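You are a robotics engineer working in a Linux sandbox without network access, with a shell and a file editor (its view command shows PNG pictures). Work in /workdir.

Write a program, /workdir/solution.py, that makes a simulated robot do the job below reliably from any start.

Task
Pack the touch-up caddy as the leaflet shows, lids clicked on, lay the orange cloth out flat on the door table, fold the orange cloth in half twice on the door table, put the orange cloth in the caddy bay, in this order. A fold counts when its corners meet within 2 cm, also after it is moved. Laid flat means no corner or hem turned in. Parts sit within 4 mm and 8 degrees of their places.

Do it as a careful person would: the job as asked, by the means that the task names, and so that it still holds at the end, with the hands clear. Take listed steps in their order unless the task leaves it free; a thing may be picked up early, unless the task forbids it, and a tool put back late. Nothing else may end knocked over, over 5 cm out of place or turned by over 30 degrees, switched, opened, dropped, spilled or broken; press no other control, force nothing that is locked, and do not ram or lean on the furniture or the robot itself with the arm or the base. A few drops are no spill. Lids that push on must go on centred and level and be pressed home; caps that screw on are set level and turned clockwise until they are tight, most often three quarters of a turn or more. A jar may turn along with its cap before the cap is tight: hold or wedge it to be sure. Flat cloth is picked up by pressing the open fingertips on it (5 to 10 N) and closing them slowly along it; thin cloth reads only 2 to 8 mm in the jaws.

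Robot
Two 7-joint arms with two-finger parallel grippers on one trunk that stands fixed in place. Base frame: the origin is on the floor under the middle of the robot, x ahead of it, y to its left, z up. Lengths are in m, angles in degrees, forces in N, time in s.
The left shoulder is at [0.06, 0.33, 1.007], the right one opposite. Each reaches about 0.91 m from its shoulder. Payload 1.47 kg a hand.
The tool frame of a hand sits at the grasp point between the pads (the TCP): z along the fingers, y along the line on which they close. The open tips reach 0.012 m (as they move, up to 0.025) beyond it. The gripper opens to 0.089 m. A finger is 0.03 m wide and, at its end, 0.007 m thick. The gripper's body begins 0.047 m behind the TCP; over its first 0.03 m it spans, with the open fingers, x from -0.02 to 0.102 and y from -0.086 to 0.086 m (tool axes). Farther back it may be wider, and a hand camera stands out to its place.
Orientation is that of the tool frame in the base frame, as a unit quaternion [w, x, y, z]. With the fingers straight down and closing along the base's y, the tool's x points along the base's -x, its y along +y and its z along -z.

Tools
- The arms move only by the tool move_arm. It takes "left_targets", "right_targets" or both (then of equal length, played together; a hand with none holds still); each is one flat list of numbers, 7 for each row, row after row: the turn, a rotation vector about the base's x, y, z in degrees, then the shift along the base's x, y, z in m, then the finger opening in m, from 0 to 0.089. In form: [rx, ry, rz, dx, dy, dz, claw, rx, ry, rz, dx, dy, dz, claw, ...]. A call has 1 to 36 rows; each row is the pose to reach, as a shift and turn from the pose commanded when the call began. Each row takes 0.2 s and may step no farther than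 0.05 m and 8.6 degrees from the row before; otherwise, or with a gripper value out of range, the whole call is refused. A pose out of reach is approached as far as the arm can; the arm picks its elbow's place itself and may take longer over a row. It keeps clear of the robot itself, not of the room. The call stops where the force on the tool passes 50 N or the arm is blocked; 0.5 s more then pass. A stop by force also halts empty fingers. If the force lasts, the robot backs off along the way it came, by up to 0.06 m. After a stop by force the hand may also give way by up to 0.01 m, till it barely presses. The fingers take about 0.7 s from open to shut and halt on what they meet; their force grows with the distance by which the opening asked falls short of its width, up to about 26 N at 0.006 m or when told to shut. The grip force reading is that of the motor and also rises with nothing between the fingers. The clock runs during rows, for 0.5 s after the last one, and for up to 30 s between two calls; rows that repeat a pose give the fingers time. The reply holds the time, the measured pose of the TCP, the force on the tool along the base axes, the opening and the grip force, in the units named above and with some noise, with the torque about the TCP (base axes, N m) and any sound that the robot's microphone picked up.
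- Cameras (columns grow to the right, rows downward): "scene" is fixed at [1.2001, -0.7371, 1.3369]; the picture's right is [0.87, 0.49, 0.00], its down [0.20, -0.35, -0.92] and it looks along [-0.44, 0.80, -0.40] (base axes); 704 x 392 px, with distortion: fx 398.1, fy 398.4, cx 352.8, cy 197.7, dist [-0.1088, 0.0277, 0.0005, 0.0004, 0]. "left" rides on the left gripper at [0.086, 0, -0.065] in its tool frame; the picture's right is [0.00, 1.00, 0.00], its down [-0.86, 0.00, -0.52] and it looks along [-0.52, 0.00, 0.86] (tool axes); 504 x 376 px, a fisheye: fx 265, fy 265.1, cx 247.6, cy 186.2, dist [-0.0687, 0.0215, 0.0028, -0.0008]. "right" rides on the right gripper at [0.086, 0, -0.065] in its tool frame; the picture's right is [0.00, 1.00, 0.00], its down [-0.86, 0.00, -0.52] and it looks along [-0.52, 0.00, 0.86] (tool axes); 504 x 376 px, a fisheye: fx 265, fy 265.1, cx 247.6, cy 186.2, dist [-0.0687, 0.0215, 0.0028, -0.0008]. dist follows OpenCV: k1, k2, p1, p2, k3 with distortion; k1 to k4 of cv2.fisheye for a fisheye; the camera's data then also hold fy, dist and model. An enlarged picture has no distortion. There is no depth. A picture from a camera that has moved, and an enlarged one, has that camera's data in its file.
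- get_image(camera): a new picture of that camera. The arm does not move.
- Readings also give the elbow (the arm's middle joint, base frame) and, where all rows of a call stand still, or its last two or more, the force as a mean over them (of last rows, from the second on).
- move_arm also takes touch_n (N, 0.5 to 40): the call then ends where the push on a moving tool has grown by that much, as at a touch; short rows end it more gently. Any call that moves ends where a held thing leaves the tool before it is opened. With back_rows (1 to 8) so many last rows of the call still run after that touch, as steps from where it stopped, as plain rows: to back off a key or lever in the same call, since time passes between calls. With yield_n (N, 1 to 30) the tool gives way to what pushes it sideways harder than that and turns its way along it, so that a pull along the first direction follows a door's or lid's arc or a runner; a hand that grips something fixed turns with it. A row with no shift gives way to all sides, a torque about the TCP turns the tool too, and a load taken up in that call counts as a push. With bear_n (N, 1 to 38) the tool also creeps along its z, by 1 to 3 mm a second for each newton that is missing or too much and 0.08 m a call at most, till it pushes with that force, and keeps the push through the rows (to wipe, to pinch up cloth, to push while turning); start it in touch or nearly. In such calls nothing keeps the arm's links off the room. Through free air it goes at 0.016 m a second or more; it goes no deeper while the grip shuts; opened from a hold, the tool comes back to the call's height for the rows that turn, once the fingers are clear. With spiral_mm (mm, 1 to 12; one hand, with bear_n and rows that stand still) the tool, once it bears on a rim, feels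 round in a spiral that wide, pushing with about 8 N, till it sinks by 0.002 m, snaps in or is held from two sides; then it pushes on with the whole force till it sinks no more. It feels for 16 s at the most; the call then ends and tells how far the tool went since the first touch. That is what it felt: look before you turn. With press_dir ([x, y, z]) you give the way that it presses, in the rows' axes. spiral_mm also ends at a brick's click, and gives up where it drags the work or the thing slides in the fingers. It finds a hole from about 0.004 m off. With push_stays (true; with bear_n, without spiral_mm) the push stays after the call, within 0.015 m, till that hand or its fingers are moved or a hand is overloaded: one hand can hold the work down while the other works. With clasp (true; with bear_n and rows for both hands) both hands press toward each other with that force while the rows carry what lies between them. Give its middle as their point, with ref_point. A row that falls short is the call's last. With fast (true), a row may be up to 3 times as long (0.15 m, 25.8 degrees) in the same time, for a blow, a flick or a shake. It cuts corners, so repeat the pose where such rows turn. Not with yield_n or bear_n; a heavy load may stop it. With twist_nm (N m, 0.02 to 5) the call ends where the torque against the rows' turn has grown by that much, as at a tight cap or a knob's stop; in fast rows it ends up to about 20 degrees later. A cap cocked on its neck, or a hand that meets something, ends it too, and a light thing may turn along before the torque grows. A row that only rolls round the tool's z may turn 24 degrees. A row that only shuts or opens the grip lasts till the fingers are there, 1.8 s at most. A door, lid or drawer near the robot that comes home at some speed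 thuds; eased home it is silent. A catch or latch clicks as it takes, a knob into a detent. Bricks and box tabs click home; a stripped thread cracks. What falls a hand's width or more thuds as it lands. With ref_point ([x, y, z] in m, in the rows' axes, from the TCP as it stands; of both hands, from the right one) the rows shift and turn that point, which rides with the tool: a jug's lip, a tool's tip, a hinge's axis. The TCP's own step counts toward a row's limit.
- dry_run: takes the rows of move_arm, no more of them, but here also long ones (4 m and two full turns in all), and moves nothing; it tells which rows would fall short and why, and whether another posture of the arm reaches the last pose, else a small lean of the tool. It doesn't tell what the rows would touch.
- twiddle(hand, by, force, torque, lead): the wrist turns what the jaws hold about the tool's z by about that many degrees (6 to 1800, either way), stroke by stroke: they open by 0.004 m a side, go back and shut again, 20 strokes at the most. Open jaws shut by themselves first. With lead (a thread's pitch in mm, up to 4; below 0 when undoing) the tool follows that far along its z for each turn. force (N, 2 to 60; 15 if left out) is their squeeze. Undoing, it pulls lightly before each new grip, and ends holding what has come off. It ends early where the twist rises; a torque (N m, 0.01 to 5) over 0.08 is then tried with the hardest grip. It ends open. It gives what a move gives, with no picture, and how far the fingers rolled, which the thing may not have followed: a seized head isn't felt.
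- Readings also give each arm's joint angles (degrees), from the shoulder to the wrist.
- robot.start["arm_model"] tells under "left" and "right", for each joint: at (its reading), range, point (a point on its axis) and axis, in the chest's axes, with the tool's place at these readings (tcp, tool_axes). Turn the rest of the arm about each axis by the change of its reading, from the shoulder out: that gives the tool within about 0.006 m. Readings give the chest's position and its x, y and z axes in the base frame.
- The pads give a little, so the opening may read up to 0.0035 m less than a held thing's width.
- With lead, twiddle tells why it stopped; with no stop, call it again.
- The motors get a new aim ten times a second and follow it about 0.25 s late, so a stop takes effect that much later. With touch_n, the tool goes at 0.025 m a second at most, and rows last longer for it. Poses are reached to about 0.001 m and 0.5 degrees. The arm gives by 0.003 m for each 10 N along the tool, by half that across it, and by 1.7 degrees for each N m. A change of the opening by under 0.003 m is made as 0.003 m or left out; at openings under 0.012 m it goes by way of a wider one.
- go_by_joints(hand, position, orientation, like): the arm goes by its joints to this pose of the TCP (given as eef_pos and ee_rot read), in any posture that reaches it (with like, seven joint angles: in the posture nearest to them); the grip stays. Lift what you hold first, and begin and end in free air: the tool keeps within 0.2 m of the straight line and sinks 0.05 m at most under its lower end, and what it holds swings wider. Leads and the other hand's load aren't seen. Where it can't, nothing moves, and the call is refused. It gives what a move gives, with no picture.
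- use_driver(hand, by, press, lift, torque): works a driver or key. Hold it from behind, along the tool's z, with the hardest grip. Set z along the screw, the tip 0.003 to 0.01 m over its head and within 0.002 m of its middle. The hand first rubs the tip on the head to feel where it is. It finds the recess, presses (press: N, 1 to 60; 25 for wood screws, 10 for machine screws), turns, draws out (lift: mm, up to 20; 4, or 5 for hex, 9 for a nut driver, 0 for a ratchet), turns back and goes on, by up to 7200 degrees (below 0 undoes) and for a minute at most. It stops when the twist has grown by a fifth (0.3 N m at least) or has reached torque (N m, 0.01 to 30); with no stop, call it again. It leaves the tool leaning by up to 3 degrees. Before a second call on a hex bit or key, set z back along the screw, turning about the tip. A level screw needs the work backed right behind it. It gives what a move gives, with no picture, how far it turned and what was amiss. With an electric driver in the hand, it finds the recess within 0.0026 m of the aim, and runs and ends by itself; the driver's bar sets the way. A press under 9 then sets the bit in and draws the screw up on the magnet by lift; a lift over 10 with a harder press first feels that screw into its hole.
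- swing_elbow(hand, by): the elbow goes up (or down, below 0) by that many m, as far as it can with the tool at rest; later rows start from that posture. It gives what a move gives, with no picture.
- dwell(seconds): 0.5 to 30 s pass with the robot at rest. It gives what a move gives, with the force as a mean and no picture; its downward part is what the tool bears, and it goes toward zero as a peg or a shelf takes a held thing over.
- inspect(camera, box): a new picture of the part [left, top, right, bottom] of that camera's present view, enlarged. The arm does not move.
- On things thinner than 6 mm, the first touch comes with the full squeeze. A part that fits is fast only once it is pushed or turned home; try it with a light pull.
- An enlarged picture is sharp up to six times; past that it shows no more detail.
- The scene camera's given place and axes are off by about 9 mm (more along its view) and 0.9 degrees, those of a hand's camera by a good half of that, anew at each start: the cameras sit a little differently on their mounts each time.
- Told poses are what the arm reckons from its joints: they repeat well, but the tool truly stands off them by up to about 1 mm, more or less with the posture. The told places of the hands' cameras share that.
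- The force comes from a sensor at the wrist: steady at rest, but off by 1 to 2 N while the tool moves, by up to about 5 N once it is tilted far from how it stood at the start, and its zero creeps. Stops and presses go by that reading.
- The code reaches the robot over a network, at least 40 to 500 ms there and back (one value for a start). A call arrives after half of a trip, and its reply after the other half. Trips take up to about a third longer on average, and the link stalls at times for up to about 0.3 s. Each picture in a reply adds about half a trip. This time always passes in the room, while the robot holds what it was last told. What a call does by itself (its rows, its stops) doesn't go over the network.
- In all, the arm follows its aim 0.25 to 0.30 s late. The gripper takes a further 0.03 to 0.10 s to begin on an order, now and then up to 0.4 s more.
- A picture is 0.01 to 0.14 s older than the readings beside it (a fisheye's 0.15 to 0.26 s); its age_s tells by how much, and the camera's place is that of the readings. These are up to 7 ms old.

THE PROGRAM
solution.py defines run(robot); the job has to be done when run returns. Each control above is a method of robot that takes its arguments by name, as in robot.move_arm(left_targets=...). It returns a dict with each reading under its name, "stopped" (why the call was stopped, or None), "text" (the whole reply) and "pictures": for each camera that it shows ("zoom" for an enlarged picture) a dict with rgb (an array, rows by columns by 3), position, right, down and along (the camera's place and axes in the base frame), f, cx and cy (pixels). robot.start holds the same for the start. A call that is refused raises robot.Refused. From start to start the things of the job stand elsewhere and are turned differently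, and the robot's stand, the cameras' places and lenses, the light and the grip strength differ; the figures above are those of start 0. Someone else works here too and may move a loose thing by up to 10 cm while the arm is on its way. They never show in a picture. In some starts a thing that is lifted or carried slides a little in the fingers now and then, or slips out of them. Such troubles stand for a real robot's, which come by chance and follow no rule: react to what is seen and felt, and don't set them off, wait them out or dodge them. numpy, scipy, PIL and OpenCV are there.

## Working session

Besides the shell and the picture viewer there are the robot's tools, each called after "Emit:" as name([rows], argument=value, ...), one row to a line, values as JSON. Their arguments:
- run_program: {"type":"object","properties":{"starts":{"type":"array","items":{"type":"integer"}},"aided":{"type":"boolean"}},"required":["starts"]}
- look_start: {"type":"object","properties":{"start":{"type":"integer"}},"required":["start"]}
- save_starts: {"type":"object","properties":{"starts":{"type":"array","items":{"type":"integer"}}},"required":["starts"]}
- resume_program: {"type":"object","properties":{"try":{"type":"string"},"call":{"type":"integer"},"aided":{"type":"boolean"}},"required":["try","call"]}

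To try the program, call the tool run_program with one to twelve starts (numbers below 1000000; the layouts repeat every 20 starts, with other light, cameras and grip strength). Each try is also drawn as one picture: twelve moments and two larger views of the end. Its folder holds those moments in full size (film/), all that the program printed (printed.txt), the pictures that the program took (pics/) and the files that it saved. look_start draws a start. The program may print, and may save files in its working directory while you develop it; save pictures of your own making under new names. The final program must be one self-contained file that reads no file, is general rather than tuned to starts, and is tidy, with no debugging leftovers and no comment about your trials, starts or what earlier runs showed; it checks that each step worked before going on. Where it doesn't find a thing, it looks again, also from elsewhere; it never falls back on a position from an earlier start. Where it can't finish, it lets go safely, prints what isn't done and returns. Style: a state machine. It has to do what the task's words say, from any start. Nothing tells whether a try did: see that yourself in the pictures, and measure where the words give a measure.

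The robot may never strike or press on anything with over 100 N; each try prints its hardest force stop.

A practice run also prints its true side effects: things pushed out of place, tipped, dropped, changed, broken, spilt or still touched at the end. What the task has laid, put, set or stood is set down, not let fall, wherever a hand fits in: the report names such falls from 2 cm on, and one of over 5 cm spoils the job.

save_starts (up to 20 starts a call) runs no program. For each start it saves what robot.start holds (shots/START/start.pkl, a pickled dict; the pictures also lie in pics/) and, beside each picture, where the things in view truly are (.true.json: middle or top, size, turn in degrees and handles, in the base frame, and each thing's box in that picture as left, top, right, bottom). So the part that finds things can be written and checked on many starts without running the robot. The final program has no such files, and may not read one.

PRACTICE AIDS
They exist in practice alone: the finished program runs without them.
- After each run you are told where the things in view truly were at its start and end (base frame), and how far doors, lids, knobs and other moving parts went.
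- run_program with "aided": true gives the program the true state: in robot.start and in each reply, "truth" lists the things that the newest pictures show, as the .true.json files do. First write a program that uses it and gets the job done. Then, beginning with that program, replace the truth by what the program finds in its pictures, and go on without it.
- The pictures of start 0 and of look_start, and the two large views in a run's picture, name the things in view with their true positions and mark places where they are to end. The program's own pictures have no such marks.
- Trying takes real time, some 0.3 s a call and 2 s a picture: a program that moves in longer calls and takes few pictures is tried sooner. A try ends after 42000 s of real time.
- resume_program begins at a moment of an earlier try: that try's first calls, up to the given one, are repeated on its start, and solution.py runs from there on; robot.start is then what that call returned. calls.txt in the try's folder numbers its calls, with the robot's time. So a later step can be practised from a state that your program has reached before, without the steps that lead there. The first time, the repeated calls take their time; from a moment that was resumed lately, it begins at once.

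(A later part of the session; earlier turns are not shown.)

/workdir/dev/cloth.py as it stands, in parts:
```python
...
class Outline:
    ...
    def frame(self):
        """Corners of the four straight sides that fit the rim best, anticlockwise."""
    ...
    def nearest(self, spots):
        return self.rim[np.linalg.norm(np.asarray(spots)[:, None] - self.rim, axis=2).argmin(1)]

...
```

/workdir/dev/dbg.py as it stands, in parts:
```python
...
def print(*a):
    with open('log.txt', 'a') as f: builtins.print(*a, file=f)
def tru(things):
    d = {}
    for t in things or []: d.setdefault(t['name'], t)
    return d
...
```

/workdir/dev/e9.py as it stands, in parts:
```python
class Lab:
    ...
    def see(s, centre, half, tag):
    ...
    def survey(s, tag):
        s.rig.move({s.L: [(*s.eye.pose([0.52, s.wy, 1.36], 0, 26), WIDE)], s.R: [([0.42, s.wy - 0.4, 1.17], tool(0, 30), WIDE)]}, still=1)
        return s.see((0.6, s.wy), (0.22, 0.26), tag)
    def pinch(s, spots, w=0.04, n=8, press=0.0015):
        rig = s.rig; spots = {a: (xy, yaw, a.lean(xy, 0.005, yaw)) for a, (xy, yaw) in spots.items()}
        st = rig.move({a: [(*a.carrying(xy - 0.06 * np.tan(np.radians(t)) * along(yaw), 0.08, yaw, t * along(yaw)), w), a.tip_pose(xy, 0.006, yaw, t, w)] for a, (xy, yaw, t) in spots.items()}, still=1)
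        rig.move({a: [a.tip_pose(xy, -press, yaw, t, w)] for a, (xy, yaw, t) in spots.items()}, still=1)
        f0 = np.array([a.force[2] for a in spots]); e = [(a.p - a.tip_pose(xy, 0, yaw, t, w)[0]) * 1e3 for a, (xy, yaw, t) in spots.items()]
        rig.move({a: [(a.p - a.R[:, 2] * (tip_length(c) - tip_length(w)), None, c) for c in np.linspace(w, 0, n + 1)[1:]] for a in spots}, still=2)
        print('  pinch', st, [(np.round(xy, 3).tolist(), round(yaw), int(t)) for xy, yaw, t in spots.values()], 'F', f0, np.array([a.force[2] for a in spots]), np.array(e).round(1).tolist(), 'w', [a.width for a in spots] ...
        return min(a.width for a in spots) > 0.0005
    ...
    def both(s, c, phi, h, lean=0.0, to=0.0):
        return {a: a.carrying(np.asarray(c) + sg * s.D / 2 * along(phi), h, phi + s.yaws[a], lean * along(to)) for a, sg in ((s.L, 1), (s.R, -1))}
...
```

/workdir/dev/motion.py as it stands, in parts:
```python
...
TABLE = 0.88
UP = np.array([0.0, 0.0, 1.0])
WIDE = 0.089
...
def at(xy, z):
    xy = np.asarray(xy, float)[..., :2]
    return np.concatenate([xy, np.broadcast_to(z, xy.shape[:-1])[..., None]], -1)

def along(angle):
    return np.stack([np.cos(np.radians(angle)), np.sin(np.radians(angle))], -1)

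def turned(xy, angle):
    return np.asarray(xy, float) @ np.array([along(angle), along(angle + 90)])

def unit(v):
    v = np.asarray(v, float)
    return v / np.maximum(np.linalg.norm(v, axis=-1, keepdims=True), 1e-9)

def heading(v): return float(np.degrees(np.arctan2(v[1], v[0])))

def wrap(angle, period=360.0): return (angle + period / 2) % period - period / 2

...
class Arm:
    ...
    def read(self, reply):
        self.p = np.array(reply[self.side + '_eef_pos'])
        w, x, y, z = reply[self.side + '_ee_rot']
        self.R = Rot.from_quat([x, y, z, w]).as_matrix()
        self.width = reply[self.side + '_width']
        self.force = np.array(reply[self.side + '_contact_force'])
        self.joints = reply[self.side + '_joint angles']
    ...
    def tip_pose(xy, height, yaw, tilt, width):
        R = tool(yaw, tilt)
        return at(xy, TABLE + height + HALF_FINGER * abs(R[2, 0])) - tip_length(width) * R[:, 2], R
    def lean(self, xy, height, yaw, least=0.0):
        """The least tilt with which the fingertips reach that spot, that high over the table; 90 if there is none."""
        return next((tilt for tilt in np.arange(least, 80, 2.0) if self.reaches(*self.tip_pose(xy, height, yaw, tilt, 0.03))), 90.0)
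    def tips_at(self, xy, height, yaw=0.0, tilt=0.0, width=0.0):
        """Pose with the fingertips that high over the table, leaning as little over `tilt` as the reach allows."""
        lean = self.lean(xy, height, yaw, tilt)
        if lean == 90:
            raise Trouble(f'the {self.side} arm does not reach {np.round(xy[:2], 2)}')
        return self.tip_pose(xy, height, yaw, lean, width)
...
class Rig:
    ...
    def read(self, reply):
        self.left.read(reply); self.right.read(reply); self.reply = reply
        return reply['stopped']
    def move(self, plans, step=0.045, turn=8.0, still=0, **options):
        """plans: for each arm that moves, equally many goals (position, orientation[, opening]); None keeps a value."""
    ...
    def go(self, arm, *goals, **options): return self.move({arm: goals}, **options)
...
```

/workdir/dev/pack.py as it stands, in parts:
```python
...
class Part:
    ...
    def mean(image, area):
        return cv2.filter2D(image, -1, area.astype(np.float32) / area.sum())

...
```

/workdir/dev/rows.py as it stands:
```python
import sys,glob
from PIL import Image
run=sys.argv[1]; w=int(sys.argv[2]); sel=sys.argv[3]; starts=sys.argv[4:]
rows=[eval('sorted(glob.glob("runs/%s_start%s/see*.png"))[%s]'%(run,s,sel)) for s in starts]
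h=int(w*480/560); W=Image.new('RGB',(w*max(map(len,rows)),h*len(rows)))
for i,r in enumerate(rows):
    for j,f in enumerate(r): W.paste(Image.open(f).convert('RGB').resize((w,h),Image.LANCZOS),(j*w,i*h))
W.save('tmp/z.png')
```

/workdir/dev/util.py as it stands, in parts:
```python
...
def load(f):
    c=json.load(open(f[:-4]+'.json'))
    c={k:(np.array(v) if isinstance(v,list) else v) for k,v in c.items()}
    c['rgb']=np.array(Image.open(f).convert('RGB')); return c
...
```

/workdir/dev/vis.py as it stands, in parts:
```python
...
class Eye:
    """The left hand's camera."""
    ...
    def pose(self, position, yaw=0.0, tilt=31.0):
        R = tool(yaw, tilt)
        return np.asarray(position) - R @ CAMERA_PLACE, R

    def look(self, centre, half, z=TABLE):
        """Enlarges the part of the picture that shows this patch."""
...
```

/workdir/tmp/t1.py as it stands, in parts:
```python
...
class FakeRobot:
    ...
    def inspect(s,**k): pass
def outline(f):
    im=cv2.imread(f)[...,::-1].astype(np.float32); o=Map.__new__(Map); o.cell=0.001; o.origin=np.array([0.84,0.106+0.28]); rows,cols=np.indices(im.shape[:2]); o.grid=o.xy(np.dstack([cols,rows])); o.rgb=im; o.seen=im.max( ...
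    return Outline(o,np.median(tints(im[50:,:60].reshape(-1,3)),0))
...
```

View /workdir/tmp/z.png

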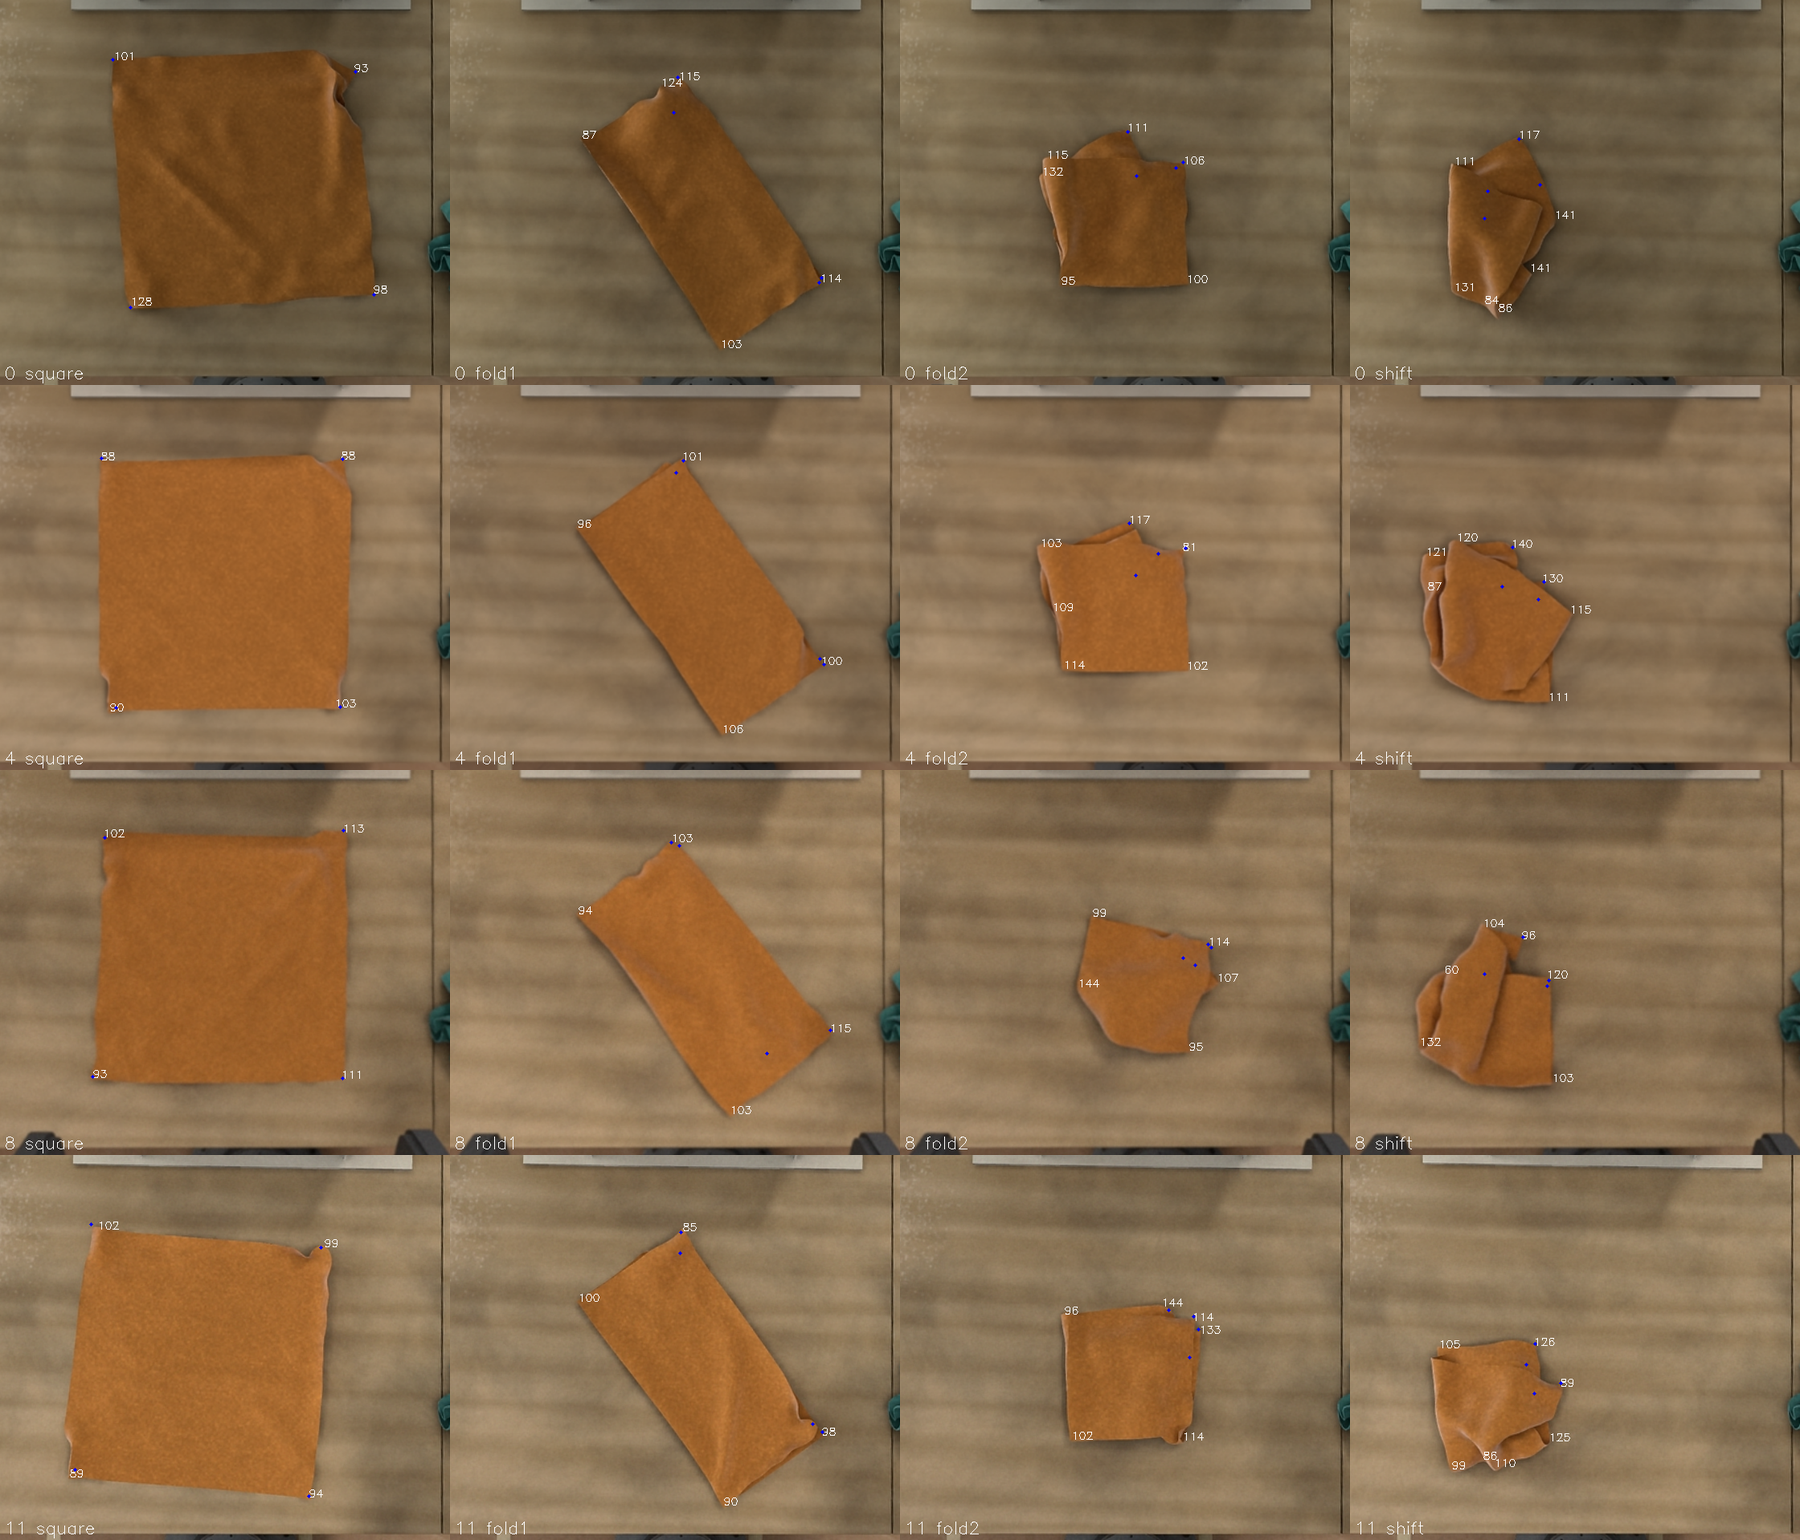

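```bash
cd /workdir; for s in 4 11 13; do echo == $s; grep -E "^SEE|^wood" runs/013_start$s/log.txt | cut -c1-260; done; grep -n inspect runs/013_start4/calls.txt | tail -14 | cut -c1-150; ls -la --time-style=full-iso runs/013_start4 | head -30
```

```text
== 4
wood [0.1867809295654297, 0.25541257858276367, 4.665500640869141] mount [0.002092474182061531, -0.004633485305139624, 0.006085465839861169, -0.0023326660778459274, -0.0030777130102289958, 0.002428454937808226]
SEE 0 heap t 30.5 area 0.28 (0.28, [[0.754, 0.342, 0.881], [0.822, 0.417, 0.881], [0.772, 0.451, 0.926], [0.63, 0.272, 0.881]]) d [101. 119. 142.  75. 241. 233.]
SEE 1 single t 69.3 area 0.47 (0.47, [[0.594, 0.178, 0.882], [0.584, 0.323, 0.883], [0.618, 0.183, 0.881], [0.595, -0.067, 0.881]]) d [145.  25. 245. 144. 390. 251.]
SEE 2 diagonal t 101.8 area 0.52 (0.52, [[0.661, 0.064, 0.885], [0.473, 0.297, 0.881], [0.61, 0.101, 0.881], [0.445, -0.084, 0.881]]) d [299.  63. 262. 239. 382. 248.]
SEE 3 hem t 128.8 area 0.94 (0.91, [[0.765, 0.239, 0.889], [0.456, 0.249, 0.881], [0.459, -0.058, 0.881], [0.724, -0.014, 0.896]]) d [309. 427. 256. 307. 376. 269.]
SEE 4 square t 157.1 area 0.99 (0.97, [[0.748, 0.273, 0.884], [0.437, 0.255, 0.881], [0.438, -0.024, 0.881], [0.747, -0.027, 0.885]]) d [312. 429. 300. 279. 419. 309.]
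SEE 5 fold1 t 180.3 area 0.51 (0.5, [[0.745, 0.109, 0.889], [0.73, 0.118, 0.887], [0.491, -0.066, 0.881], [0.498, -0.061, 0.881]]) d [ 18. 309. 300. 302. 293.   9.]
SEE 6 fold2 t 209.4 area 0.29 (0.29, [[0.636, 0.044, 0.881], [0.667, 0.114, 0.889], [0.602, 0.106, 0.881], [0.629, 0.078, 0.887]]) d [77. 71. 35. 66. 52. 39.]
SEE 7 shift t 231.6 area 0.28 (0.27, [[0.573, 0.165, 0.89], [0.637, 0.197, 0.892], [0.589, 0.21, 0.88], [0.595, 0.158, 0.885]]) d [72. 49. 24. 51. 58. 53.]
== 11
wood [0.17040443420410156, 0.26689624786376953, 4.742653846740723] mount [-0.0009857446586028083, -0.0033235753887735256, 0.001159783803349491, 0.012602883008178354, 0.0010822835639816286, -0.003514755231582882]
SEE 0 heap t 29.1 area 0.31 (0.31, [[0.722, 0.27, 0.881], [0.77, 0.352, 0.881], [0.7, 0.385, 0.92], [0.613, 0.186, 0.88]]) d [ 95. 123. 138.  87. 228. 221.]
SEE 1 single t 73.3 area 0.21 (0.22, [[0.614, -0.045, 0.891], [0.636, -0.063, 0.899], [0.449, -0.017, 0.881], [0.605, 0.06, 0.884]]) d [ 30. 168. 106. 193. 128. 174.]
SEE 2 single t 101.4 area 0.52 (0.52, [[0.545, 0.086, 0.886], [0.555, 0.208, 0.881], [0.477, 0.065, 0.908], [0.609, -0.166, 0.905]]) d [123.  74. 261. 165. 379. 266.]
SEE 3 diagonal t 125.0 area 0.62 (0.62, [[0.682, 0.007, 0.889], [0.469, 0.209, 0.881], [0.553, 0.016, 0.881], [0.488, -0.215, 0.887]]) d [294. 130. 295. 210. 424. 240.]
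SEE 4 hem t 158.0 area 0.98 (0.94, [[0.791, 0.119, 0.881], [0.486, 0.143, 0.881], [0.466, -0.157, 0.887], [0.771, -0.171, 0.887]]) d [306. 426. 291. 301. 424. 305.]
SEE 5 square t 184.6 area 0.98 (0.95, [[0.753, 0.185, 0.881], [0.447, 0.205, 0.881], [0.415, -0.086, 0.885], [0.724, -0.101, 0.894]]) d [307. 433. 288. 293. 413. 309.]
SEE 6 fold1 t 212.4 area 0.50 (0.49, [[0.743, 0.011, 0.898], [0.718, 0.012, 0.892], [0.494, -0.165, 0.881], [0.504, -0.153, 0.892]]) d [ 26. 305. 290. 286. 270.  19.]
SEE 7 fold2 t 240.7 area 0.26 (0.26, [[0.638, -0.067, 0.881], [0.646, -0.036, 0.892], [0.622, -0.073, 0.887], [0.588, -0.062, 0.881]]) d [34. 18. 50. 44. 65. 36.]
SEE 8 shift t 259.9 area 0.20 (0.21, [[0.555, 0.036, 0.881], [0.604, 0.068, 0.888], [0.579, 0.079, 0.881], [0.542, 0.069, 0.88]]) d [59. 49. 35. 28. 63. 38.]
== 13
wood [0.18869495391845703, 0.2741851806640625, 4.751652240753174] mount [-0.0015972115693479515, -0.0008984914641464242, -0.003622255946142228, 0.011485992004270817, 0.015548676319825096, -0.010491092582054719]
SEE 0 heap t 34.1 area 0.27 (0.28, [[0.716, 0.343, 0.881], [0.762, 0.437, 0.905], [0.717, 0.443, 0.922], [0.633, 0.257, 0.881]]) d [107. 108. 120.  48. 223. 208.]
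SEE 1 single t 76.5 area 0.53 (0.53, [[0.686, 0.178, 0.881], [0.599, -0.087, 0.89], [0.563, 0.011, 0.881], [0.396, 0.199, 0.887]]) d [279. 207. 291. 105. 351. 252.]
SEE 2 hem t 105.7 area 0.82 (0.8, [[0.784, 0.216, 0.881], [0.756, -0.086, 0.883], [0.578, -0.039, 0.881], [0.476, 0.228, 0.883]]) d [303. 328. 308. 184. 421. 286.]
SEE 3 square t 141.9 area 1.00 (0.96, [[0.755, 0.279, 0.881], [0.768, 0.019, 0.881], [0.471, -0.036, 0.881], [0.449, 0.276, 0.881]]) d [260. 424. 306. 302. 410. 313.]
SEE 4 fold1 t 176.7 area 0.52 (0.51, [[0.748, 0.103, 0.882], [0.501, -0.067, 0.886], [0.49, -0.076, 0.884], [0.746, 0.106, 0.881]]) d [300. 314.   4.  14. 300. 314.]
SEE 5 fold2 t 206.2 area 0.30 (0.29, [[0.636, 0.037, 0.881], [0.616, 0.054, 0.891], [0.643, 0.066, 0.887], [0.673, 0.173, 0.887]]) d [ 28.  30. 141.  30. 132. 111.]
SEE 6 shift t 227.8 area 0.22 (0.24, [[0.58, 0.154, 0.881], [0.573, 0.155, 0.889], [0.684, 0.221, 0.883], [0.633, 0.253, 0.881]]) d [ 11. 124. 112. 129. 115.  60.]
9:9 19.8 s inspect
11:11 24.6 s inspect
13:13 27.3 s inspect
15:15 30.8 s inspect
28:28 69.6 s inspect
37:37 102.1 s inspect
46:46 129.2 s inspect
55:55 157.4 s inspect
60:60 172.0 s inspect
64:64 180.6 s inspect
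69:69 200.0 s inspect
73:73 209.7 s inspect
78:78 222.8 s inspect
82:82 231.9 s inspect
total 3372
drwxr-xr-x  4 agent agent    4096 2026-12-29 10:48:27.134489276 +0000 .
drwxr-xr-x 51 agent agent    4096 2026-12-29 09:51:48.046641925 +0000 ..
-rw-r--r--  1 agent agent    1590 1970-01-01 00:00:00.000000000 +0000 calls.txt
drwxr-xr-x  2 agent agent    4096 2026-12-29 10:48:27.098489277 +0000 film
-rw-r--r--  1 agent agent 1565515 1970-01-01 00:00:00.000000000 +0000 film.png
-rw-r--r--  1 agent agent    3353 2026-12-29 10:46:56.826493331 +0000 log.txt
drwxr-xr-x  2 agent agent    4096 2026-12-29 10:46:56.727126519 +0000 pics
-rw-r--r--  1 agent agent       0 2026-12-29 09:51:43.510642128 +0000 printed.txt
-rw-r--r--  1 agent agent  199929 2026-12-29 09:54:25.174634868 +0000 see00.png
-rw-r--r--  1 agent agent  219582 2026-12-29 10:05:00.814606322 +0000 see01.png
-rw-r--r--  1 agent agent  225739 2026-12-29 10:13:44.318582812 +0000 see02.png
-rw-r--r--  1 agent agent  230732 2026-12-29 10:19:56.106566116 +0000 see03.png
-rw-r--r--  1 agent agent  236057 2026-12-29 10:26:31.986548337 +0000 see04.png
-rw-r--r--  1 agent agent  228119 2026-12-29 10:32:44.950531588 +0000 see05.png
-rw-r--r--  1 agent agent  221020 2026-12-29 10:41:46.218507280 +0000 see06.png
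-rw-r--r--  1 agent agent  226357 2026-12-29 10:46:56.850493330 +0000 see07.png
-rw-r--r--  1 agent agent   54858 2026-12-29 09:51:42.975111429 +0000 solution.py
```

```bash
cd /workdir; python dev/rows.py 013 360 "-5:" 3 6 18 16; python - <<'E'
import json,glob
f=glob.glob('shots/4/pics/*scene*.true.json')[0]
d=json.load(open(f))
for t in (d if isinstance(d,list) else d['things']):
    if 'cloth' in t['name'] or 'caddy' in t['name']: print(t)
E
```

```text
{'name': 'orange cloth', 'centre': [0.735, 0.378, 0.9], 'corners': [[0.613, 0.375, 0.886], [0.63, 0.272, 0.881], [0.82, 0.359, 0.881], [0.781, 0.453, 0.914]], 'top_z': 0.941, 'own_corners': [[0.754, 0.342, 0.881], [0.822, 0.417, 0.881], [0.772, 0.451, 0.926], [0.63, 0.272, 0.881]], 'lies_open': 0.28, 'box': [275, 207, 353, 259]}
{'name': 'caddy bay', 'top': [0.53, 0.68, 0.885], 'size': [0.22, 0.199], 'yaw': 90.0}
```

View /workdir/tmp/z.png

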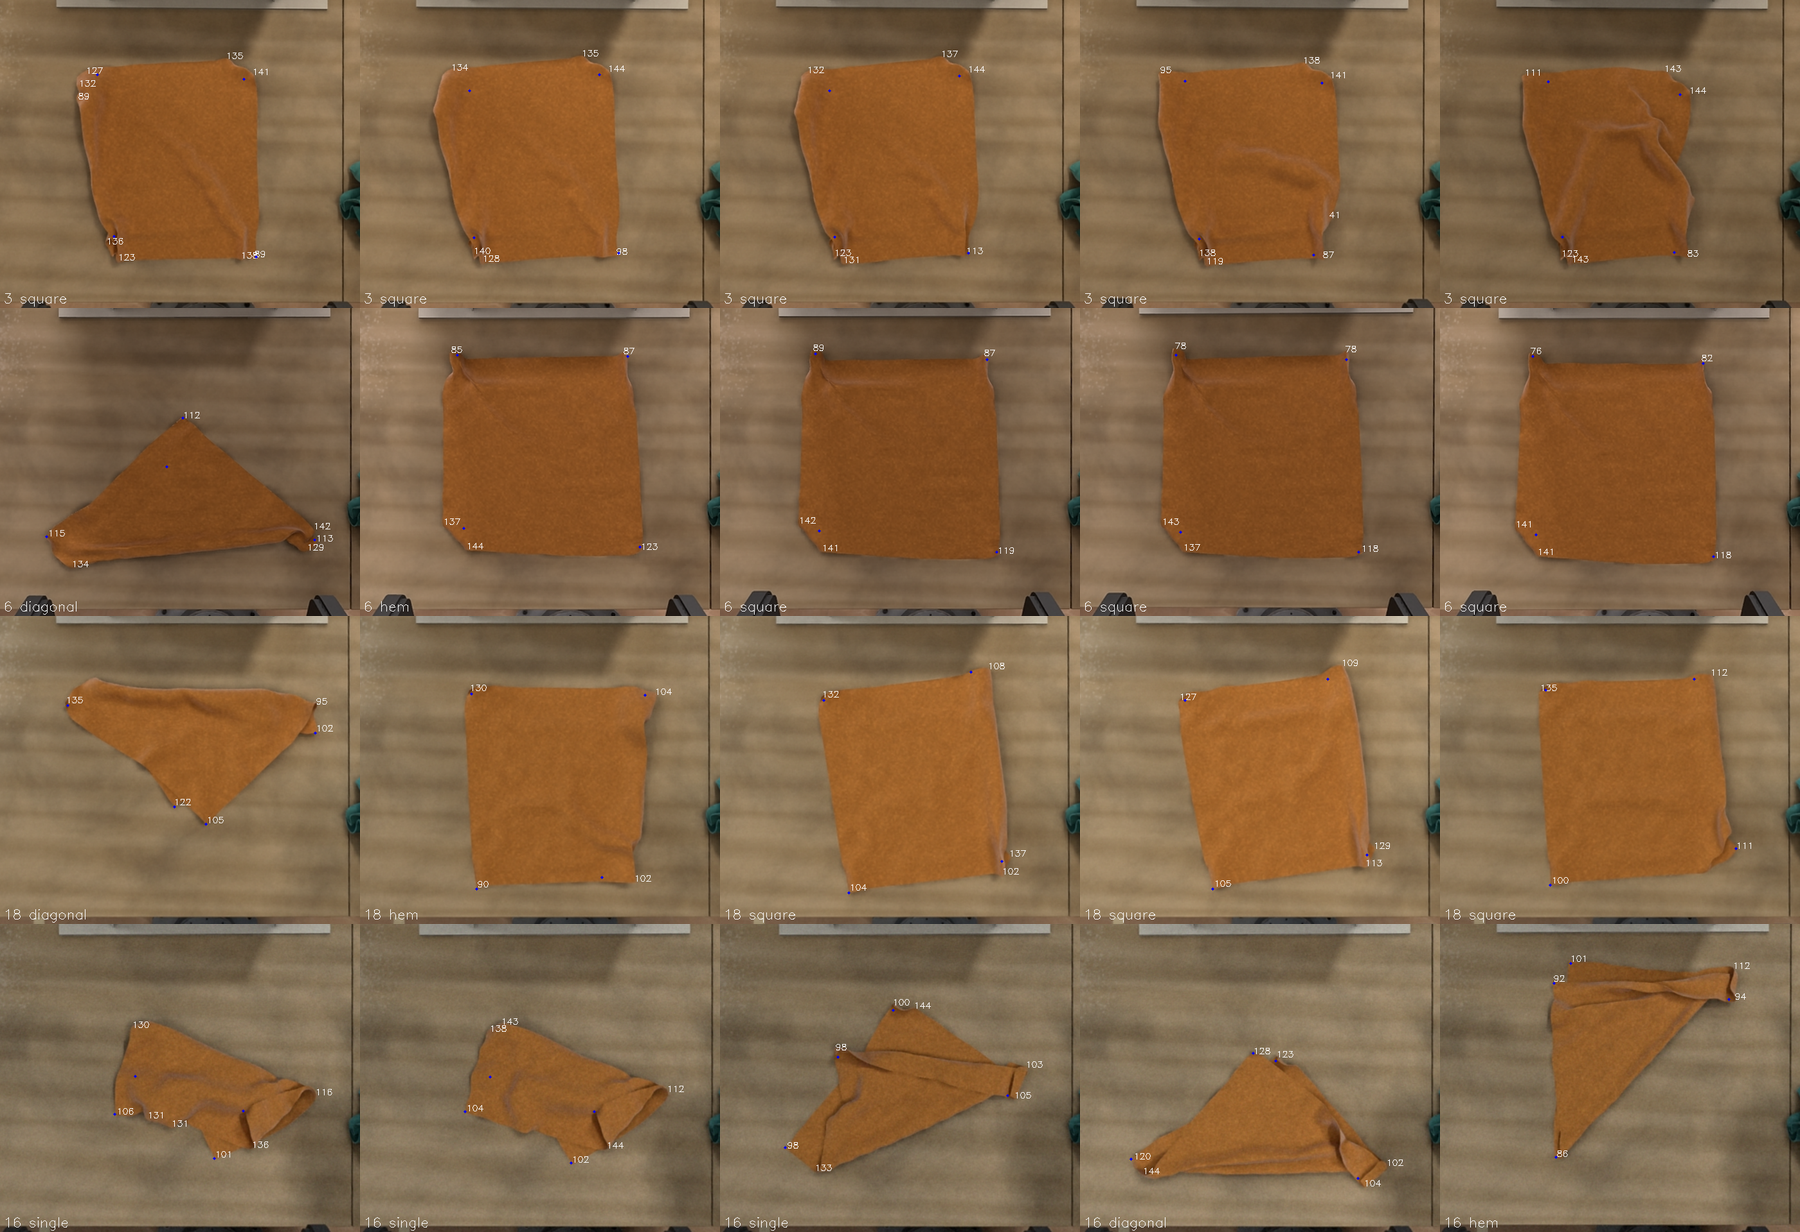

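```bash
cd /workdir; sed -n 52,66p runs/013_start4/calls.txt; ls runs/013_start4/pics | head -8; grep -A12 "SEE 5" runs/013_start{1,9,11}/log.txt | grep -E "pinch|up|fold2" | cut -c1-330 | tail -12; cat tmp/t1.py
```

```text
52 151.5 s move_arm
53 153.6 s move_arm
54 157.1 s move_arm
55 157.4 s inspect
56 161.5 s move_arm
57 162.7 s move_arm
58 167.2 s move_arm
59 171.7 s move_arm
60 172.0 s inspect
61 175.2 s move_arm
62 177.1 s move_arm
63 180.3 s move_arm
64 180.6 s inspect
65 185.6 s move_arm
66 186.8 s move_arm
000_left.json
000_left.png
000_right.json
000_right.png
000_scene.json
000_scene.png
007_zoom.json
007_zoom.png
runs/013_start9/log.txt-  pinch None [([0.545, 0.042], 125, 0), ([0.621, -0.065], -55, 0)] F [ 9.3 10.8] [7.9 9.3] [[1.2, -0.5, 2.7], [1.3, 0.5, 2.0]] w [0.006, 0.0084]
runs/013_start9/log.txt-  up stopped in row 4 (right hand): the held thing left the tool; the commanded pose is now the measured one 0.0021 0.0 [ 0.1  0.2 -0.1] [ 0.1 -0.3  0.4]
runs/013_start9/log.txt-   fold2 None 0.0021 0.0 [0.6 0.4 3.4] [ 0.3 -0.1 -0.3]
runs/013_start9/log.txt-SEE 7 fold2 t 238.5 area 0.20 (0.21, [[0.519, 0.028, 0.881], [0.65, -0.007, 0.886], [0.669, 0.011, 0.881], [0.524, 0.026, 0.88]]) d [136. 151.   5.  27. 130. 146.]
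runs/013_start9/log.txt-  pinch None [([0.526, 0.026], 108, 0)] F [10.3] [12.3] [[3.2, 0.4, 3.6]] w [0.006]
runs/013_start11/log.txt-  pinch None [([0.593, 0.192], 85, 0), ([0.569, -0.09], 85, 0)] F [3.9 4.3] [3.6 2.7] [[1.3, -0.4, 2.2], [0.8, 0.4, 1.7]] w [0.0022, 0.0019]
runs/013_start11/log.txt-  up None 0.0019 0.0019 [-1.3 -1.2 -0.1] [ 0.7  0.7 -0.5]
runs/013_start11/log.txt-  pinch None [([0.54, 0.035], 125, 0), ([0.613, -0.07], -55, 0)] F [15.5 14.3] [13.7 13.7] [[2.2, -2.1, 2.0], [2.1, 1.2, 2.0]] w [0.0059, 0.007]
runs/013_start11/log.txt-  up None 0.0022 0.0033 [-0.4 -1.7 -0.3] [ 0.   1.2 -0.8]
runs/013_start11/log.txt-   fold2 None 0.003 0.0033 [-0.9 -0.8  0.9] [0.8 0.1 1.5]
runs/013_start11/log.txt-SEE 7 fold2 t 240.7 area 0.26 (0.26, [[0.638, -0.067, 0.881], [0.646, -0.036, 0.892], [0.622, -0.073, 0.887], [0.588, -0.062, 0.881]]) d [34. 18. 50. 44. 65. 36.]
runs/013_start11/log.txt-  pinch None [([0.499, 0.013], -3, 0)] F [10.7] [11.] [[1.0, -0.8, 2.7]] w [0.0089]
import sys,glob,json,pickle; exec(open('solution.py').read().replace("def print(*a):","def print_(*a):"))
class FakeRobot:
    def __init__(s):
        s.start=pickle.load(open('shots/0/start.pkl','rb')); s.st=dict(s.start); s.st['stopped']=None; s.t=0
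    def move_arm(s,**kw):
        for side in ('left','right'):
            if side+'_targets' in kw:
                rows=np.reshape(kw[side+'_targets'],(-1,7)); d=np.diff(np.vstack([np.zeros(7),rows]),axis=0); assert np.linalg.norm(d[:,3:6],axis=1).max()<0.05
                r=rows[-1]; w,x,y,z=s.st[side+'_ee_rot']; x,y,z,w=(Rot.from_rotvec(r[:3],degrees=True)*Rot.from_quat([x,y,z,w])).as_quat()
                s.st[side+'_ee_rot']=[w,x,y,z]; s.st[side+'_eef_pos']=np.array(s.st[side+'_eef_pos'])+r[3:6]; s.st[side+'_width']=max(r[6],0.002); n=len(rows)
        s.st['time_s']+=n*0.2+0.7; return dict(s.st)
    def inspect(s,**k): pass
def outline(f):
    im=cv2.imread(f)[...,::-1].astype(np.float32); o=Map.__new__(Map); o.cell=0.001; o.origin=np.array([0.84,0.106+0.28]); rows,cols=np.indices(im.shape[:2]); o.grid=o.xy(np.dstack([cols,rows])); o.rgb=im; o.seen=im.max(2)>0
    return Outline(o,np.median(tints(im[50:,:60].reshape(-1,3)),0))
if __name__=='__main__':
  rb=FakeRobot(); rig=Rig(rb); s=Lab(rb,rig,Eye(rig),None,0,{'centre':[0.49,0.071]}); s.v=9
  for f,last in (('0/see01','single'),('0/see02','hem'),('17/see04','diagonal'),('17/see05','hem'),('13/see01','single'),('13/see02','diagonal'),('16/see02','diagonal'),('11/see03','hem'),('11/see04','diagonal'),('3/see01','single'),('18/see02','diagonal')):
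    o=outline('runs/012_start%s.png'%f); s.last=last; c=s.choose(o); print(f,round(o.area/SIDE**2,2),c, o.gaps()*1e3)
  o=outline('runs/012_start0/see02.png'); s.hang(o,'square',np.array([0.45,0.25]),np.array([0.45,-0.04])); s.hang(o,'square',np.array([0.75,0.25]),np.array([0.75,-0.04])); s.single(o); s.fold1(o); s.shift(o,1,0.004)
```

```bash
cd /workdir; python - <<'E'
s=open('dev/e9.py').read()
open('dev/lab.py','w').write(s[:s.index('ORDER = ')]+'''
    def shot(s, tag, xy, half=0.1, z=0.92):
        cam = s.scene; d = (at(xy, z) - cam['position']) @ np.stack([cam['right'], cam['down'], cam['along']], 1); u = np.array([cam['cx'], cam['cy']]) + cam['f'] * d[:2] / d[2]; h = cam['f'] * half / d[2]
        r = s.robot.inspect(camera='scene', box=[int(v) for v in (*(u - (h, 0.75 * h)), *(u + (h, 0.75 * h)))]); c = tru(r.get('truth')).get('orange cloth')
        im = r['pictures']['zoom']['rgb'][..., ::-1].copy(); cv2.putText(im, tag, (5, im.shape[0] - 8), 0, 0.8, (255, 255, 255), 2)
        cv2.imwrite('see%02d.png' % s.n, im); print('SHOT', s.n, tag, c and c['own_corners']); s.n += 1
    def close(s, tag, xy, half=0.06, back=0.12, high=0.14):
        s.rig.go(s.L, (*s.eye.pose(at(np.asarray(xy) - (back, 0), TABLE + high + 0.08), 0, 31 + np.degrees(np.arctan2(back, high + 0.08))), WIDE), still=1)
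        im = s.eye.look(xy, half).picture['rgb'][..., ::-1].copy(); cv2.putText(im, tag, (5, im.shape[0] - 8), 0, 0.8, (255, 255, 255), 2); cv2.imwrite('see%02d.png' % s.n, im); s.n += 1

def resumed(robot, wood, mount, wy):
    rig = Rig(robot); eye = Eye(rig); eye.mount = np.array(mount)
    if 'left' not in robot.start.get('pictures', {}): robot.start.setdefault('pictures', {}).update(robot.get_image(camera='left')['pictures'])
    s = Lab(robot, rig, eye, np.array(wood), 0, {'centre': [0, wy - 0.035]}); s.v = 0
    s.scene = robot.start['pictures'].get('scene') or robot.get_image(camera='scene')['pictures']['scene']
    return s
S4 = [0.18678, 0.25541, 4.6655], [0.0020925, -0.0046335, 0.0060855, -0.0023327, -0.0030777, 0.0024285], 0.119
''')
E
cat > dev/x1.py <<'E'
def iron(s, arm, corner, middle, depth=0.0005):
    rig = s.rig; other = s.L if arm is s.R else s.R; u = unit(corner - middle); yaw = wrap(heading(u) - 90, 180)
    pin = middle - 0.05 * u + (0, 0.02 if other is s.L else -0.02); py = 60 if other is s.L else -45
    t = arm.lean(corner + 0.02 * u, 0, yaw); a, b = corner - 0.06 * u, corner + 0.02 * u
    rig.move({arm: [(*arm.tip_pose(a, 0.06, yaw, t, 0.012), 0.012), arm.tip_pose(a, 0.008, yaw, t, 0.012), arm.tip_pose(a, -depth, yaw, t, 0.012)],
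              other: [(*other.tips_at(pin, 0.06, py, 10, 0.012), 0.012), other.tips_at(pin, 0.008, py, 10, 0.012), other.tips_at(pin, -0.003, py, 10, 0.012)]}, still=1)
    f = arm.force.copy(), other.force.copy()
    st = rig.go(arm, arm.tip_pose(b, -depth, yaw, t, 0.012), step=0.01); print('  iron', st, yaw, t, f, arm.force, other.force)
    rig.move({a: [(a.p + 0.06 * UP, None)] for a in (arm, other)})
def relay(s, o, inset):
    rig, L, Rr = s.rig, s.L, s.R; F = o.frame(); F = F[np.argsort(F[:, 0])[2:]]; a, b = F[np.argsort(-F[:, 1])]; u = unit(a - b); n = turned(u, 90)
    a, b = a - inset * u + 0.012 * n, b + inset * u + 0.012 * n; yaw = heading(u) - 90
    s.pinch({L: (a, yaw), Rr: (b, yaw)}); s.shot('pinch', b, 0.06, 0.9)
    s.D = np.linalg.norm(a - b) - 0.012; s.yaws = {L: -90, Rr: -90}; top = np.array([0.5, s.wy]); H = 0.335
    s.run([{arm: (arm.p + 0.04 * UP, None) for arm in (L, Rr)}, s.both(((a + b) / 2 + top) / 2, 90, H * 0.6, 10), s.both(top, 90, H, 20)], still=1)
    y0 = L.p[1] - Rr.p[1]; rig.move({L: [(L.p + [0, 0.03, 0], None)], Rr: [(Rr.p - [0, 0.03, 0], None)]}, step=0.02, touch_n=2)
    s.D += L.p[1] - Rr.p[1] - y0 - 0.004; print('  taut', s.D, L.width, Rr.width); s.shot('hang', top, 0.22, 1.05)
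    g = lambda x, h, lean=10: s.both((x, s.wy), 90, h, lean)
    s.run([g(0.425, 0.33)] * 2 + [g(0.437, 0.3), g(0.715, 0.022), g(0.745, 0.008)], step=0.04); s.shot('down', (0.745, s.wy - s.D / 2), 0.06, 0.9)
    P = {a: (np.array([0.748, s.wy + sg * s.D / 2]), sg) for a, sg in ((L, 1), (Rr, -1))}; T = {a: a.lean(P[a][0] + (0, P[a][1] * 0.03), 0, 0) for a in P}
    rig.move({a: [a.tip_pose(xy, -0.001, 0, T[a], 0)] for a, (xy, sg) in P.items()}, still=1); f = L.force, Rr.force
    rig.move({a: [(*a.tip_pose(xy + (0, sg * c / 2), -0.001, 0, T[a], c), c) for c in np.linspace(0.006, 0.046, 7)] for a, (xy, sg) in P.items()}, still=1); print('  unpinch', f, L.force, Rr.force)
    s.shot('open', (0.745, s.wy - s.D / 2), 0.06, 0.9)
    rig.move({a: [(a.p + 0.06 * UP, None)] for a in P})
def run(robot):
    s = resumed(robot, *S4); rig, L, Rr = s.rig, s.L, s.R; t = robot.start['time_s']; print(t, list(robot.start))
    if t < 170:
        o = s.see((0.6, s.wy), (0.22, 0.26), 'flat'); F = o.frame(); m = F.mean(0); fr = F[(F @ (1, -1)).argmax()]; nl = F[(F @ (1, -1)).argmin()]
        s.close('fr', fr - (0.02, -0.02))
        iron(s, Rr, fr, m); s.survey('iron fr'); iron(s, L, nl, m); o = s.survey('iron nl')
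        relay(s, o, 0.03); s.survey('relay')
    else:
        o = s.see((0.6, s.wy), (0.22, 0.26), 'fold1'); F = o.frame(); mids = o.nearest((F + np.roll(F, -1, 0)) / 2); i = (mids @ along(125)).argmax(); a, b = mids[i], mids[i - 2]; u = unit(a - b); v = turned(u, 90)
        for off, press in ((0, 0.004), (0.06, 0.012), (-0.06, 0.02)):
            g = b + 0.012 * u + off * v; s.pinch({Rr: (g, heading(u) - 180 + 0)}, press=press); p0 = Rr.p.copy()
            rig.go(Rr, (None, None), still=3); print('  w', Rr.width)
            st = rig.go(Rr, (Rr.p + 0.05 * UP, None), step=0.012, still=2); print('  lift', st, Rr.width); s.shot('press %d' % (press * 1e3), g, 0.09, 0.91)
            rig.go(Rr, (p0 - 0.002 * UP, None), step=0.025); rig.go(Rr, *[(None, None, c) for c in np.linspace(0.006, 0.044, 6)], (None, None), (p0 + 0.07 * UP, None))
        s.survey('after')
E
cat > mk.sh <<'E'
#!/bin/bash
cd /workdir; cat dev/motion.py dev/vis.py dev/pack.py dev/job_pack.py dev/cloth.py dev/dbg.py dev/lab.py "$@" > solution.py; python -m py_compile solution.py
E
chmod +x mk.sh; ./mk.sh dev/x1.py
cat > tmp/t2.py <<'E'
exec(open('tmp/t1.py').read().split("if __name__")[0])
import os
FakeRobot.inspect=lambda s,**k: {'pictures':{'zoom':dict(s.start['pictures']['left'])}}
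for t,f in ((157,'runs/013_start4/see04.png'),(180,'runs/013_start4/see05.png')):
    o=outline('/workdir/'+f); Lab.see=lambda s,*a: o; os.chdir('/workdir'); rb=FakeRobot(); rb.start['time_s']=t; os.chdir('/workdir/tmp'); run(rb); print(rb.st['time_s'])
E
python tmp/t2.py
```

```text
157 ['stopped', 'text', 'time_s', 'left_eef_pos', 'left_ee_rot', 'left_contact_force', 'left_torque', 'left_width', 'left_gripper_force', 'left_joint angles', 'left_elbow', 'right_eef_pos', 'right_ee_rot', 'right_contact_force', 'right_torque', 'right_width', 'right_gripper_force', 'right_joint angles', 'right_elbow', 'chest position', 'chest axes', 'pictures', 'arm_model']
  iron None 45.559214912509674 16.0 (array([0., 0., 0.]), array([0., 0., 0.])) [0. 0. 0.] [0. 0. 0.]
  iron None 45.68616050277495 0.0 (array([0., 0., 0.]), array([0., 0., 0.])) [0. 0. 0.] [0. 0. 0.]
  pinch None [([0.732, 0.233], 2, 0), ([0.742, -0.022], 2, 14)] F [0. 0.] [0. 0.] [[0.0, 0.0, -1.5], [0.0, 0.0, -1.5]] w [0.002, 0.002]
SHOT 1 pinch None
  taut 0.2996674859301094 0.002 0.002
SHOT 2 hang None
SHOT 3 down None
  unpinch (array([0., 0., 0.]), array([0., 0., 0.])) [0. 0. 0.] [0. 0. 0.]
SHOT 4 open None
49.300000000000004
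180 ['stopped', 'text', 'time_s', 'left_eef_pos', 'left_ee_rot', 'left_contact_force', 'left_torque', 'left_width', 'left_gripper_force', 'left_joint angles', 'left_elbow', 'right_eef_pos', 'right_ee_rot', 'right_contact_force', 'right_torque', 'right_width', 'right_gripper_force', 'right_joint angles', 'right_elbow', 'chest position', 'chest axes', 'pictures', 'arm_model']
  pinch None [([0.616, 0.019], -54, 0)] F [0.] [0.] [[0.0, 0.0, -4.0]] w [0.002]
  w 0.002
  lift None 0.002
SHOT 0 press 4 None
  pinch None [([0.568, -0.016], -54, 0)] F [0.] [0.] [[0.0, 0.0, -12.0]] w [0.002]
  w 0.002
  lift None 0.002
SHOT 1 press 12 None
Traceback (most recent call last):
  File "/workdir/tmp/t2.py", line 5, in <module>
    o=outline('/workdir/'+f); Lab.see=lambda s,*a: o; os.chdir('/workdir'); rb=FakeRobot(); rb.start['time_s']=t; os.chdir('/workdir/tmp'); run(rb); print(rb.st['time_s'])
                                                                                                                                            ~~~^^^^
  File "<string>", line 1049, in run
  File "<string>", line 867, in pinch
  File "<string>", line 80, in carrying
Trouble: the right arm does not reach [-5.703e+14  7.968e+14]
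```

```bash
cd /workdir; sed -i 's/(0.06, 0.012), (-0.06, 0.02)/(0.055, 0.012), (0.11, 0.02)/' dev/x1.py; ./mk.sh dev/x1.py; python tmp/t2.py | tail -3
```

```text
  lift None 0.002
SHOT 2 press 20 None
47.00000000000001
```

Emit:
resume_program(try="runs/013_start4", call=54, aided=true)

```text
start 4: the program ran to its end; ended at 224 s after 30 calls; force stops 0; side effects: none; picture: runs/014_start4/film.png
truly, at the start (base frame, m): white touch-up jar middle [0.47, 0.748, 0.906], turned 90.0 degrees; white wax stick middle [0.59, 0.68, 0.892], turned 90.0 degrees; sage touch-up jar middle [0.47, 0.612, 0.906], turned 90.0 degrees; sage wax stick middle [0.613, 0.806, 0.887], turned -2.0 degrees; walnut touch-up jar middle [0.47, 0.68, 0.906], turned 90.0 degrees; walnut wax stick middle [0.59, 0.612, 0.892], turned 90.0 degrees; stain marker middle [0.5, 0.646, 0.921], turned 90.0 degrees; jar lid middle [0.53, 0.612, 0.891], turned 90.0 degrees; jar lid middle [0.53, 0.68, 0.891], turned 90.0 degrees; jar lid middle [0.53, 0.748, 0.891], turned 90.0 degrees; orange cloth middle [0.735, 0.378, 0.9], its own corners [[0.754, 0.342, 0.881], [0.822, 0.417, 0.881], [0.772, 0.451, 0.926], [0.63, 0.272, 0.881]], 28% lying open; door table top [0.7, 0.5, 0.88], turned 90.0 degrees; caddy bay top [0.53, 0.68, 0.885], turned 90.0 degrees; leaflet middle [0.508, 0.084, 1.013], turned 92.0 degrees; teal t-shirt middle [0.556, -0.252, 0.918], its own corners (two of the hem, then the upper outer ends) [[0.637, -0.264, 0.882], [0.548, -0.279, 0.881], [0.537, -0.152, 0.881], [0.61, -0.327, 0.882]], the middle of its top edge [0.468, -0.192, 0.882], 16% lying open
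truly, at the end (base frame, m): white touch-up jar middle [0.47, 0.748, 0.906], turned 90.0 degrees; white wax stick middle [0.59, 0.68, 0.892], turned 90.0 degrees; sage touch-up jar middle [0.47, 0.612, 0.906], turned 90.0 degrees; sage wax stick middle [0.613, 0.806, 0.887], turned -2.0 degrees; walnut touch-up jar middle [0.47, 0.68, 0.906], turned 90.0 degrees; walnut wax stick middle [0.59, 0.612, 0.892], turned 90.0 degrees; stain marker middle [0.5, 0.646, 0.921], turned 90.0 degrees; jar lid middle [0.53, 0.612, 0.891], turned 90.0 degrees; jar lid middle [0.53, 0.68, 0.891], turned 90.0 degrees; jar lid middle [0.53, 0.748, 0.891], turned 90.0 degrees; orange cloth middle [0.609, 0.123, 0.881], its own corners [[0.767, 0.273, 0.882], [0.458, 0.274, 0.881], [0.454, -0.03, 0.881], [0.761, -0.04, 0.886]], 98% lying open; door table top [0.7, 0.5, 0.88], turned 90.0 degrees; caddy bay top [0.53, 0.68, 0.885], turned 90.0 degrees; teal t-shirt middle [0.556, -0.252, 0.918], its own corners (two of the hem, then the upper outer ends) [[0.637, -0.264, 0.882], [0.548, -0.279, 0.881], [0.537, -0.152, 0.881], [0.61, -0.327, 0.882]], the middle of its top edge [0.468, -0.192, 0.882], 16% lying open
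```

Emit:
resume_program(try="runs/013_start4", call=63, aided=true)

```text
start 4: the program ran to its end; ended at 243 s after 29 calls; force stops 0; side effects: none; picture: runs/015_start4/film.png
truly, at the start (base frame, m): white touch-up jar middle [0.47, 0.748, 0.906], turned 90.0 degrees; white wax stick middle [0.59, 0.68, 0.892], turned 90.0 degrees; sage touch-up jar middle [0.47, 0.612, 0.906], turned 90.0 degrees; sage wax stick middle [0.613, 0.806, 0.887], turned -2.0 degrees; walnut touch-up jar middle [0.47, 0.68, 0.906], turned 90.0 degrees; walnut wax stick middle [0.59, 0.612, 0.892], turned 90.0 degrees; stain marker middle [0.5, 0.646, 0.921], turned 90.0 degrees; jar lid middle [0.53, 0.612, 0.891], turned 90.0 degrees; jar lid middle [0.53, 0.68, 0.891], turned 90.0 degrees; jar lid middle [0.53, 0.748, 0.891], turned 90.0 degrees; orange cloth middle [0.735, 0.378, 0.9], its own corners [[0.754, 0.342, 0.881], [0.822, 0.417, 0.881], [0.772, 0.451, 0.926], [0.63, 0.272, 0.881]], 28% lying open; door table top [0.7, 0.5, 0.88], turned 90.0 degrees; caddy bay top [0.53, 0.68, 0.885], turned 90.0 degrees; leaflet middle [0.508, 0.084, 1.013], turned 92.0 degrees; teal t-shirt middle [0.556, -0.252, 0.918], its own corners (two of the hem, then the upper outer ends) [[0.637, -0.264, 0.882], [0.548, -0.279, 0.881], [0.537, -0.152, 0.881], [0.61, -0.327, 0.882]], the middle of its top edge [0.468, -0.192, 0.882], 16% lying open
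truly, at the end (base frame, m): white touch-up jar middle [0.47, 0.748, 0.906], turned 90.0 degrees; white wax stick middle [0.59, 0.68, 0.892], turned 90.0 degrees; sage touch-up jar middle [0.47, 0.612, 0.906], turned 90.0 degrees; sage wax stick middle [0.613, 0.806, 0.887], turned -2.0 degrees; walnut touch-up jar middle [0.47, 0.68, 0.906], turned 90.0 degrees; walnut wax stick middle [0.59, 0.612, 0.892], turned 90.0 degrees; stain marker middle [0.5, 0.646, 0.921], turned 90.0 degrees; jar lid middle [0.53, 0.612, 0.891], turned 90.0 degrees; jar lid middle [0.53, 0.68, 0.891], turned 90.0 degrees; jar lid middle [0.53, 0.748, 0.891], turned 90.0 degrees; orange cloth middle [0.58, 0.057, 0.884], its own corners [[0.722, 0.033, 0.884], [0.729, 0.09, 0.892], [0.517, -0.078, 0.891], [0.543, -0.071, 0.881]], 48% lying open; door table top [0.7, 0.5, 0.88], turned 90.0 degrees; caddy bay top [0.53, 0.68, 0.885], turned 90.0 degrees; teal t-shirt middle [0.556, -0.252, 0.918], its own corners (two of the hem, then the upper outer ends) [[0.637, -0.264, 0.882], [0.548, -0.279, 0.881], [0.537, -0.152, 0.881], [0.61, -0.327, 0.882]], the middle of its top edge [0.468, -0.192, 0.882], 16% lying open
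```

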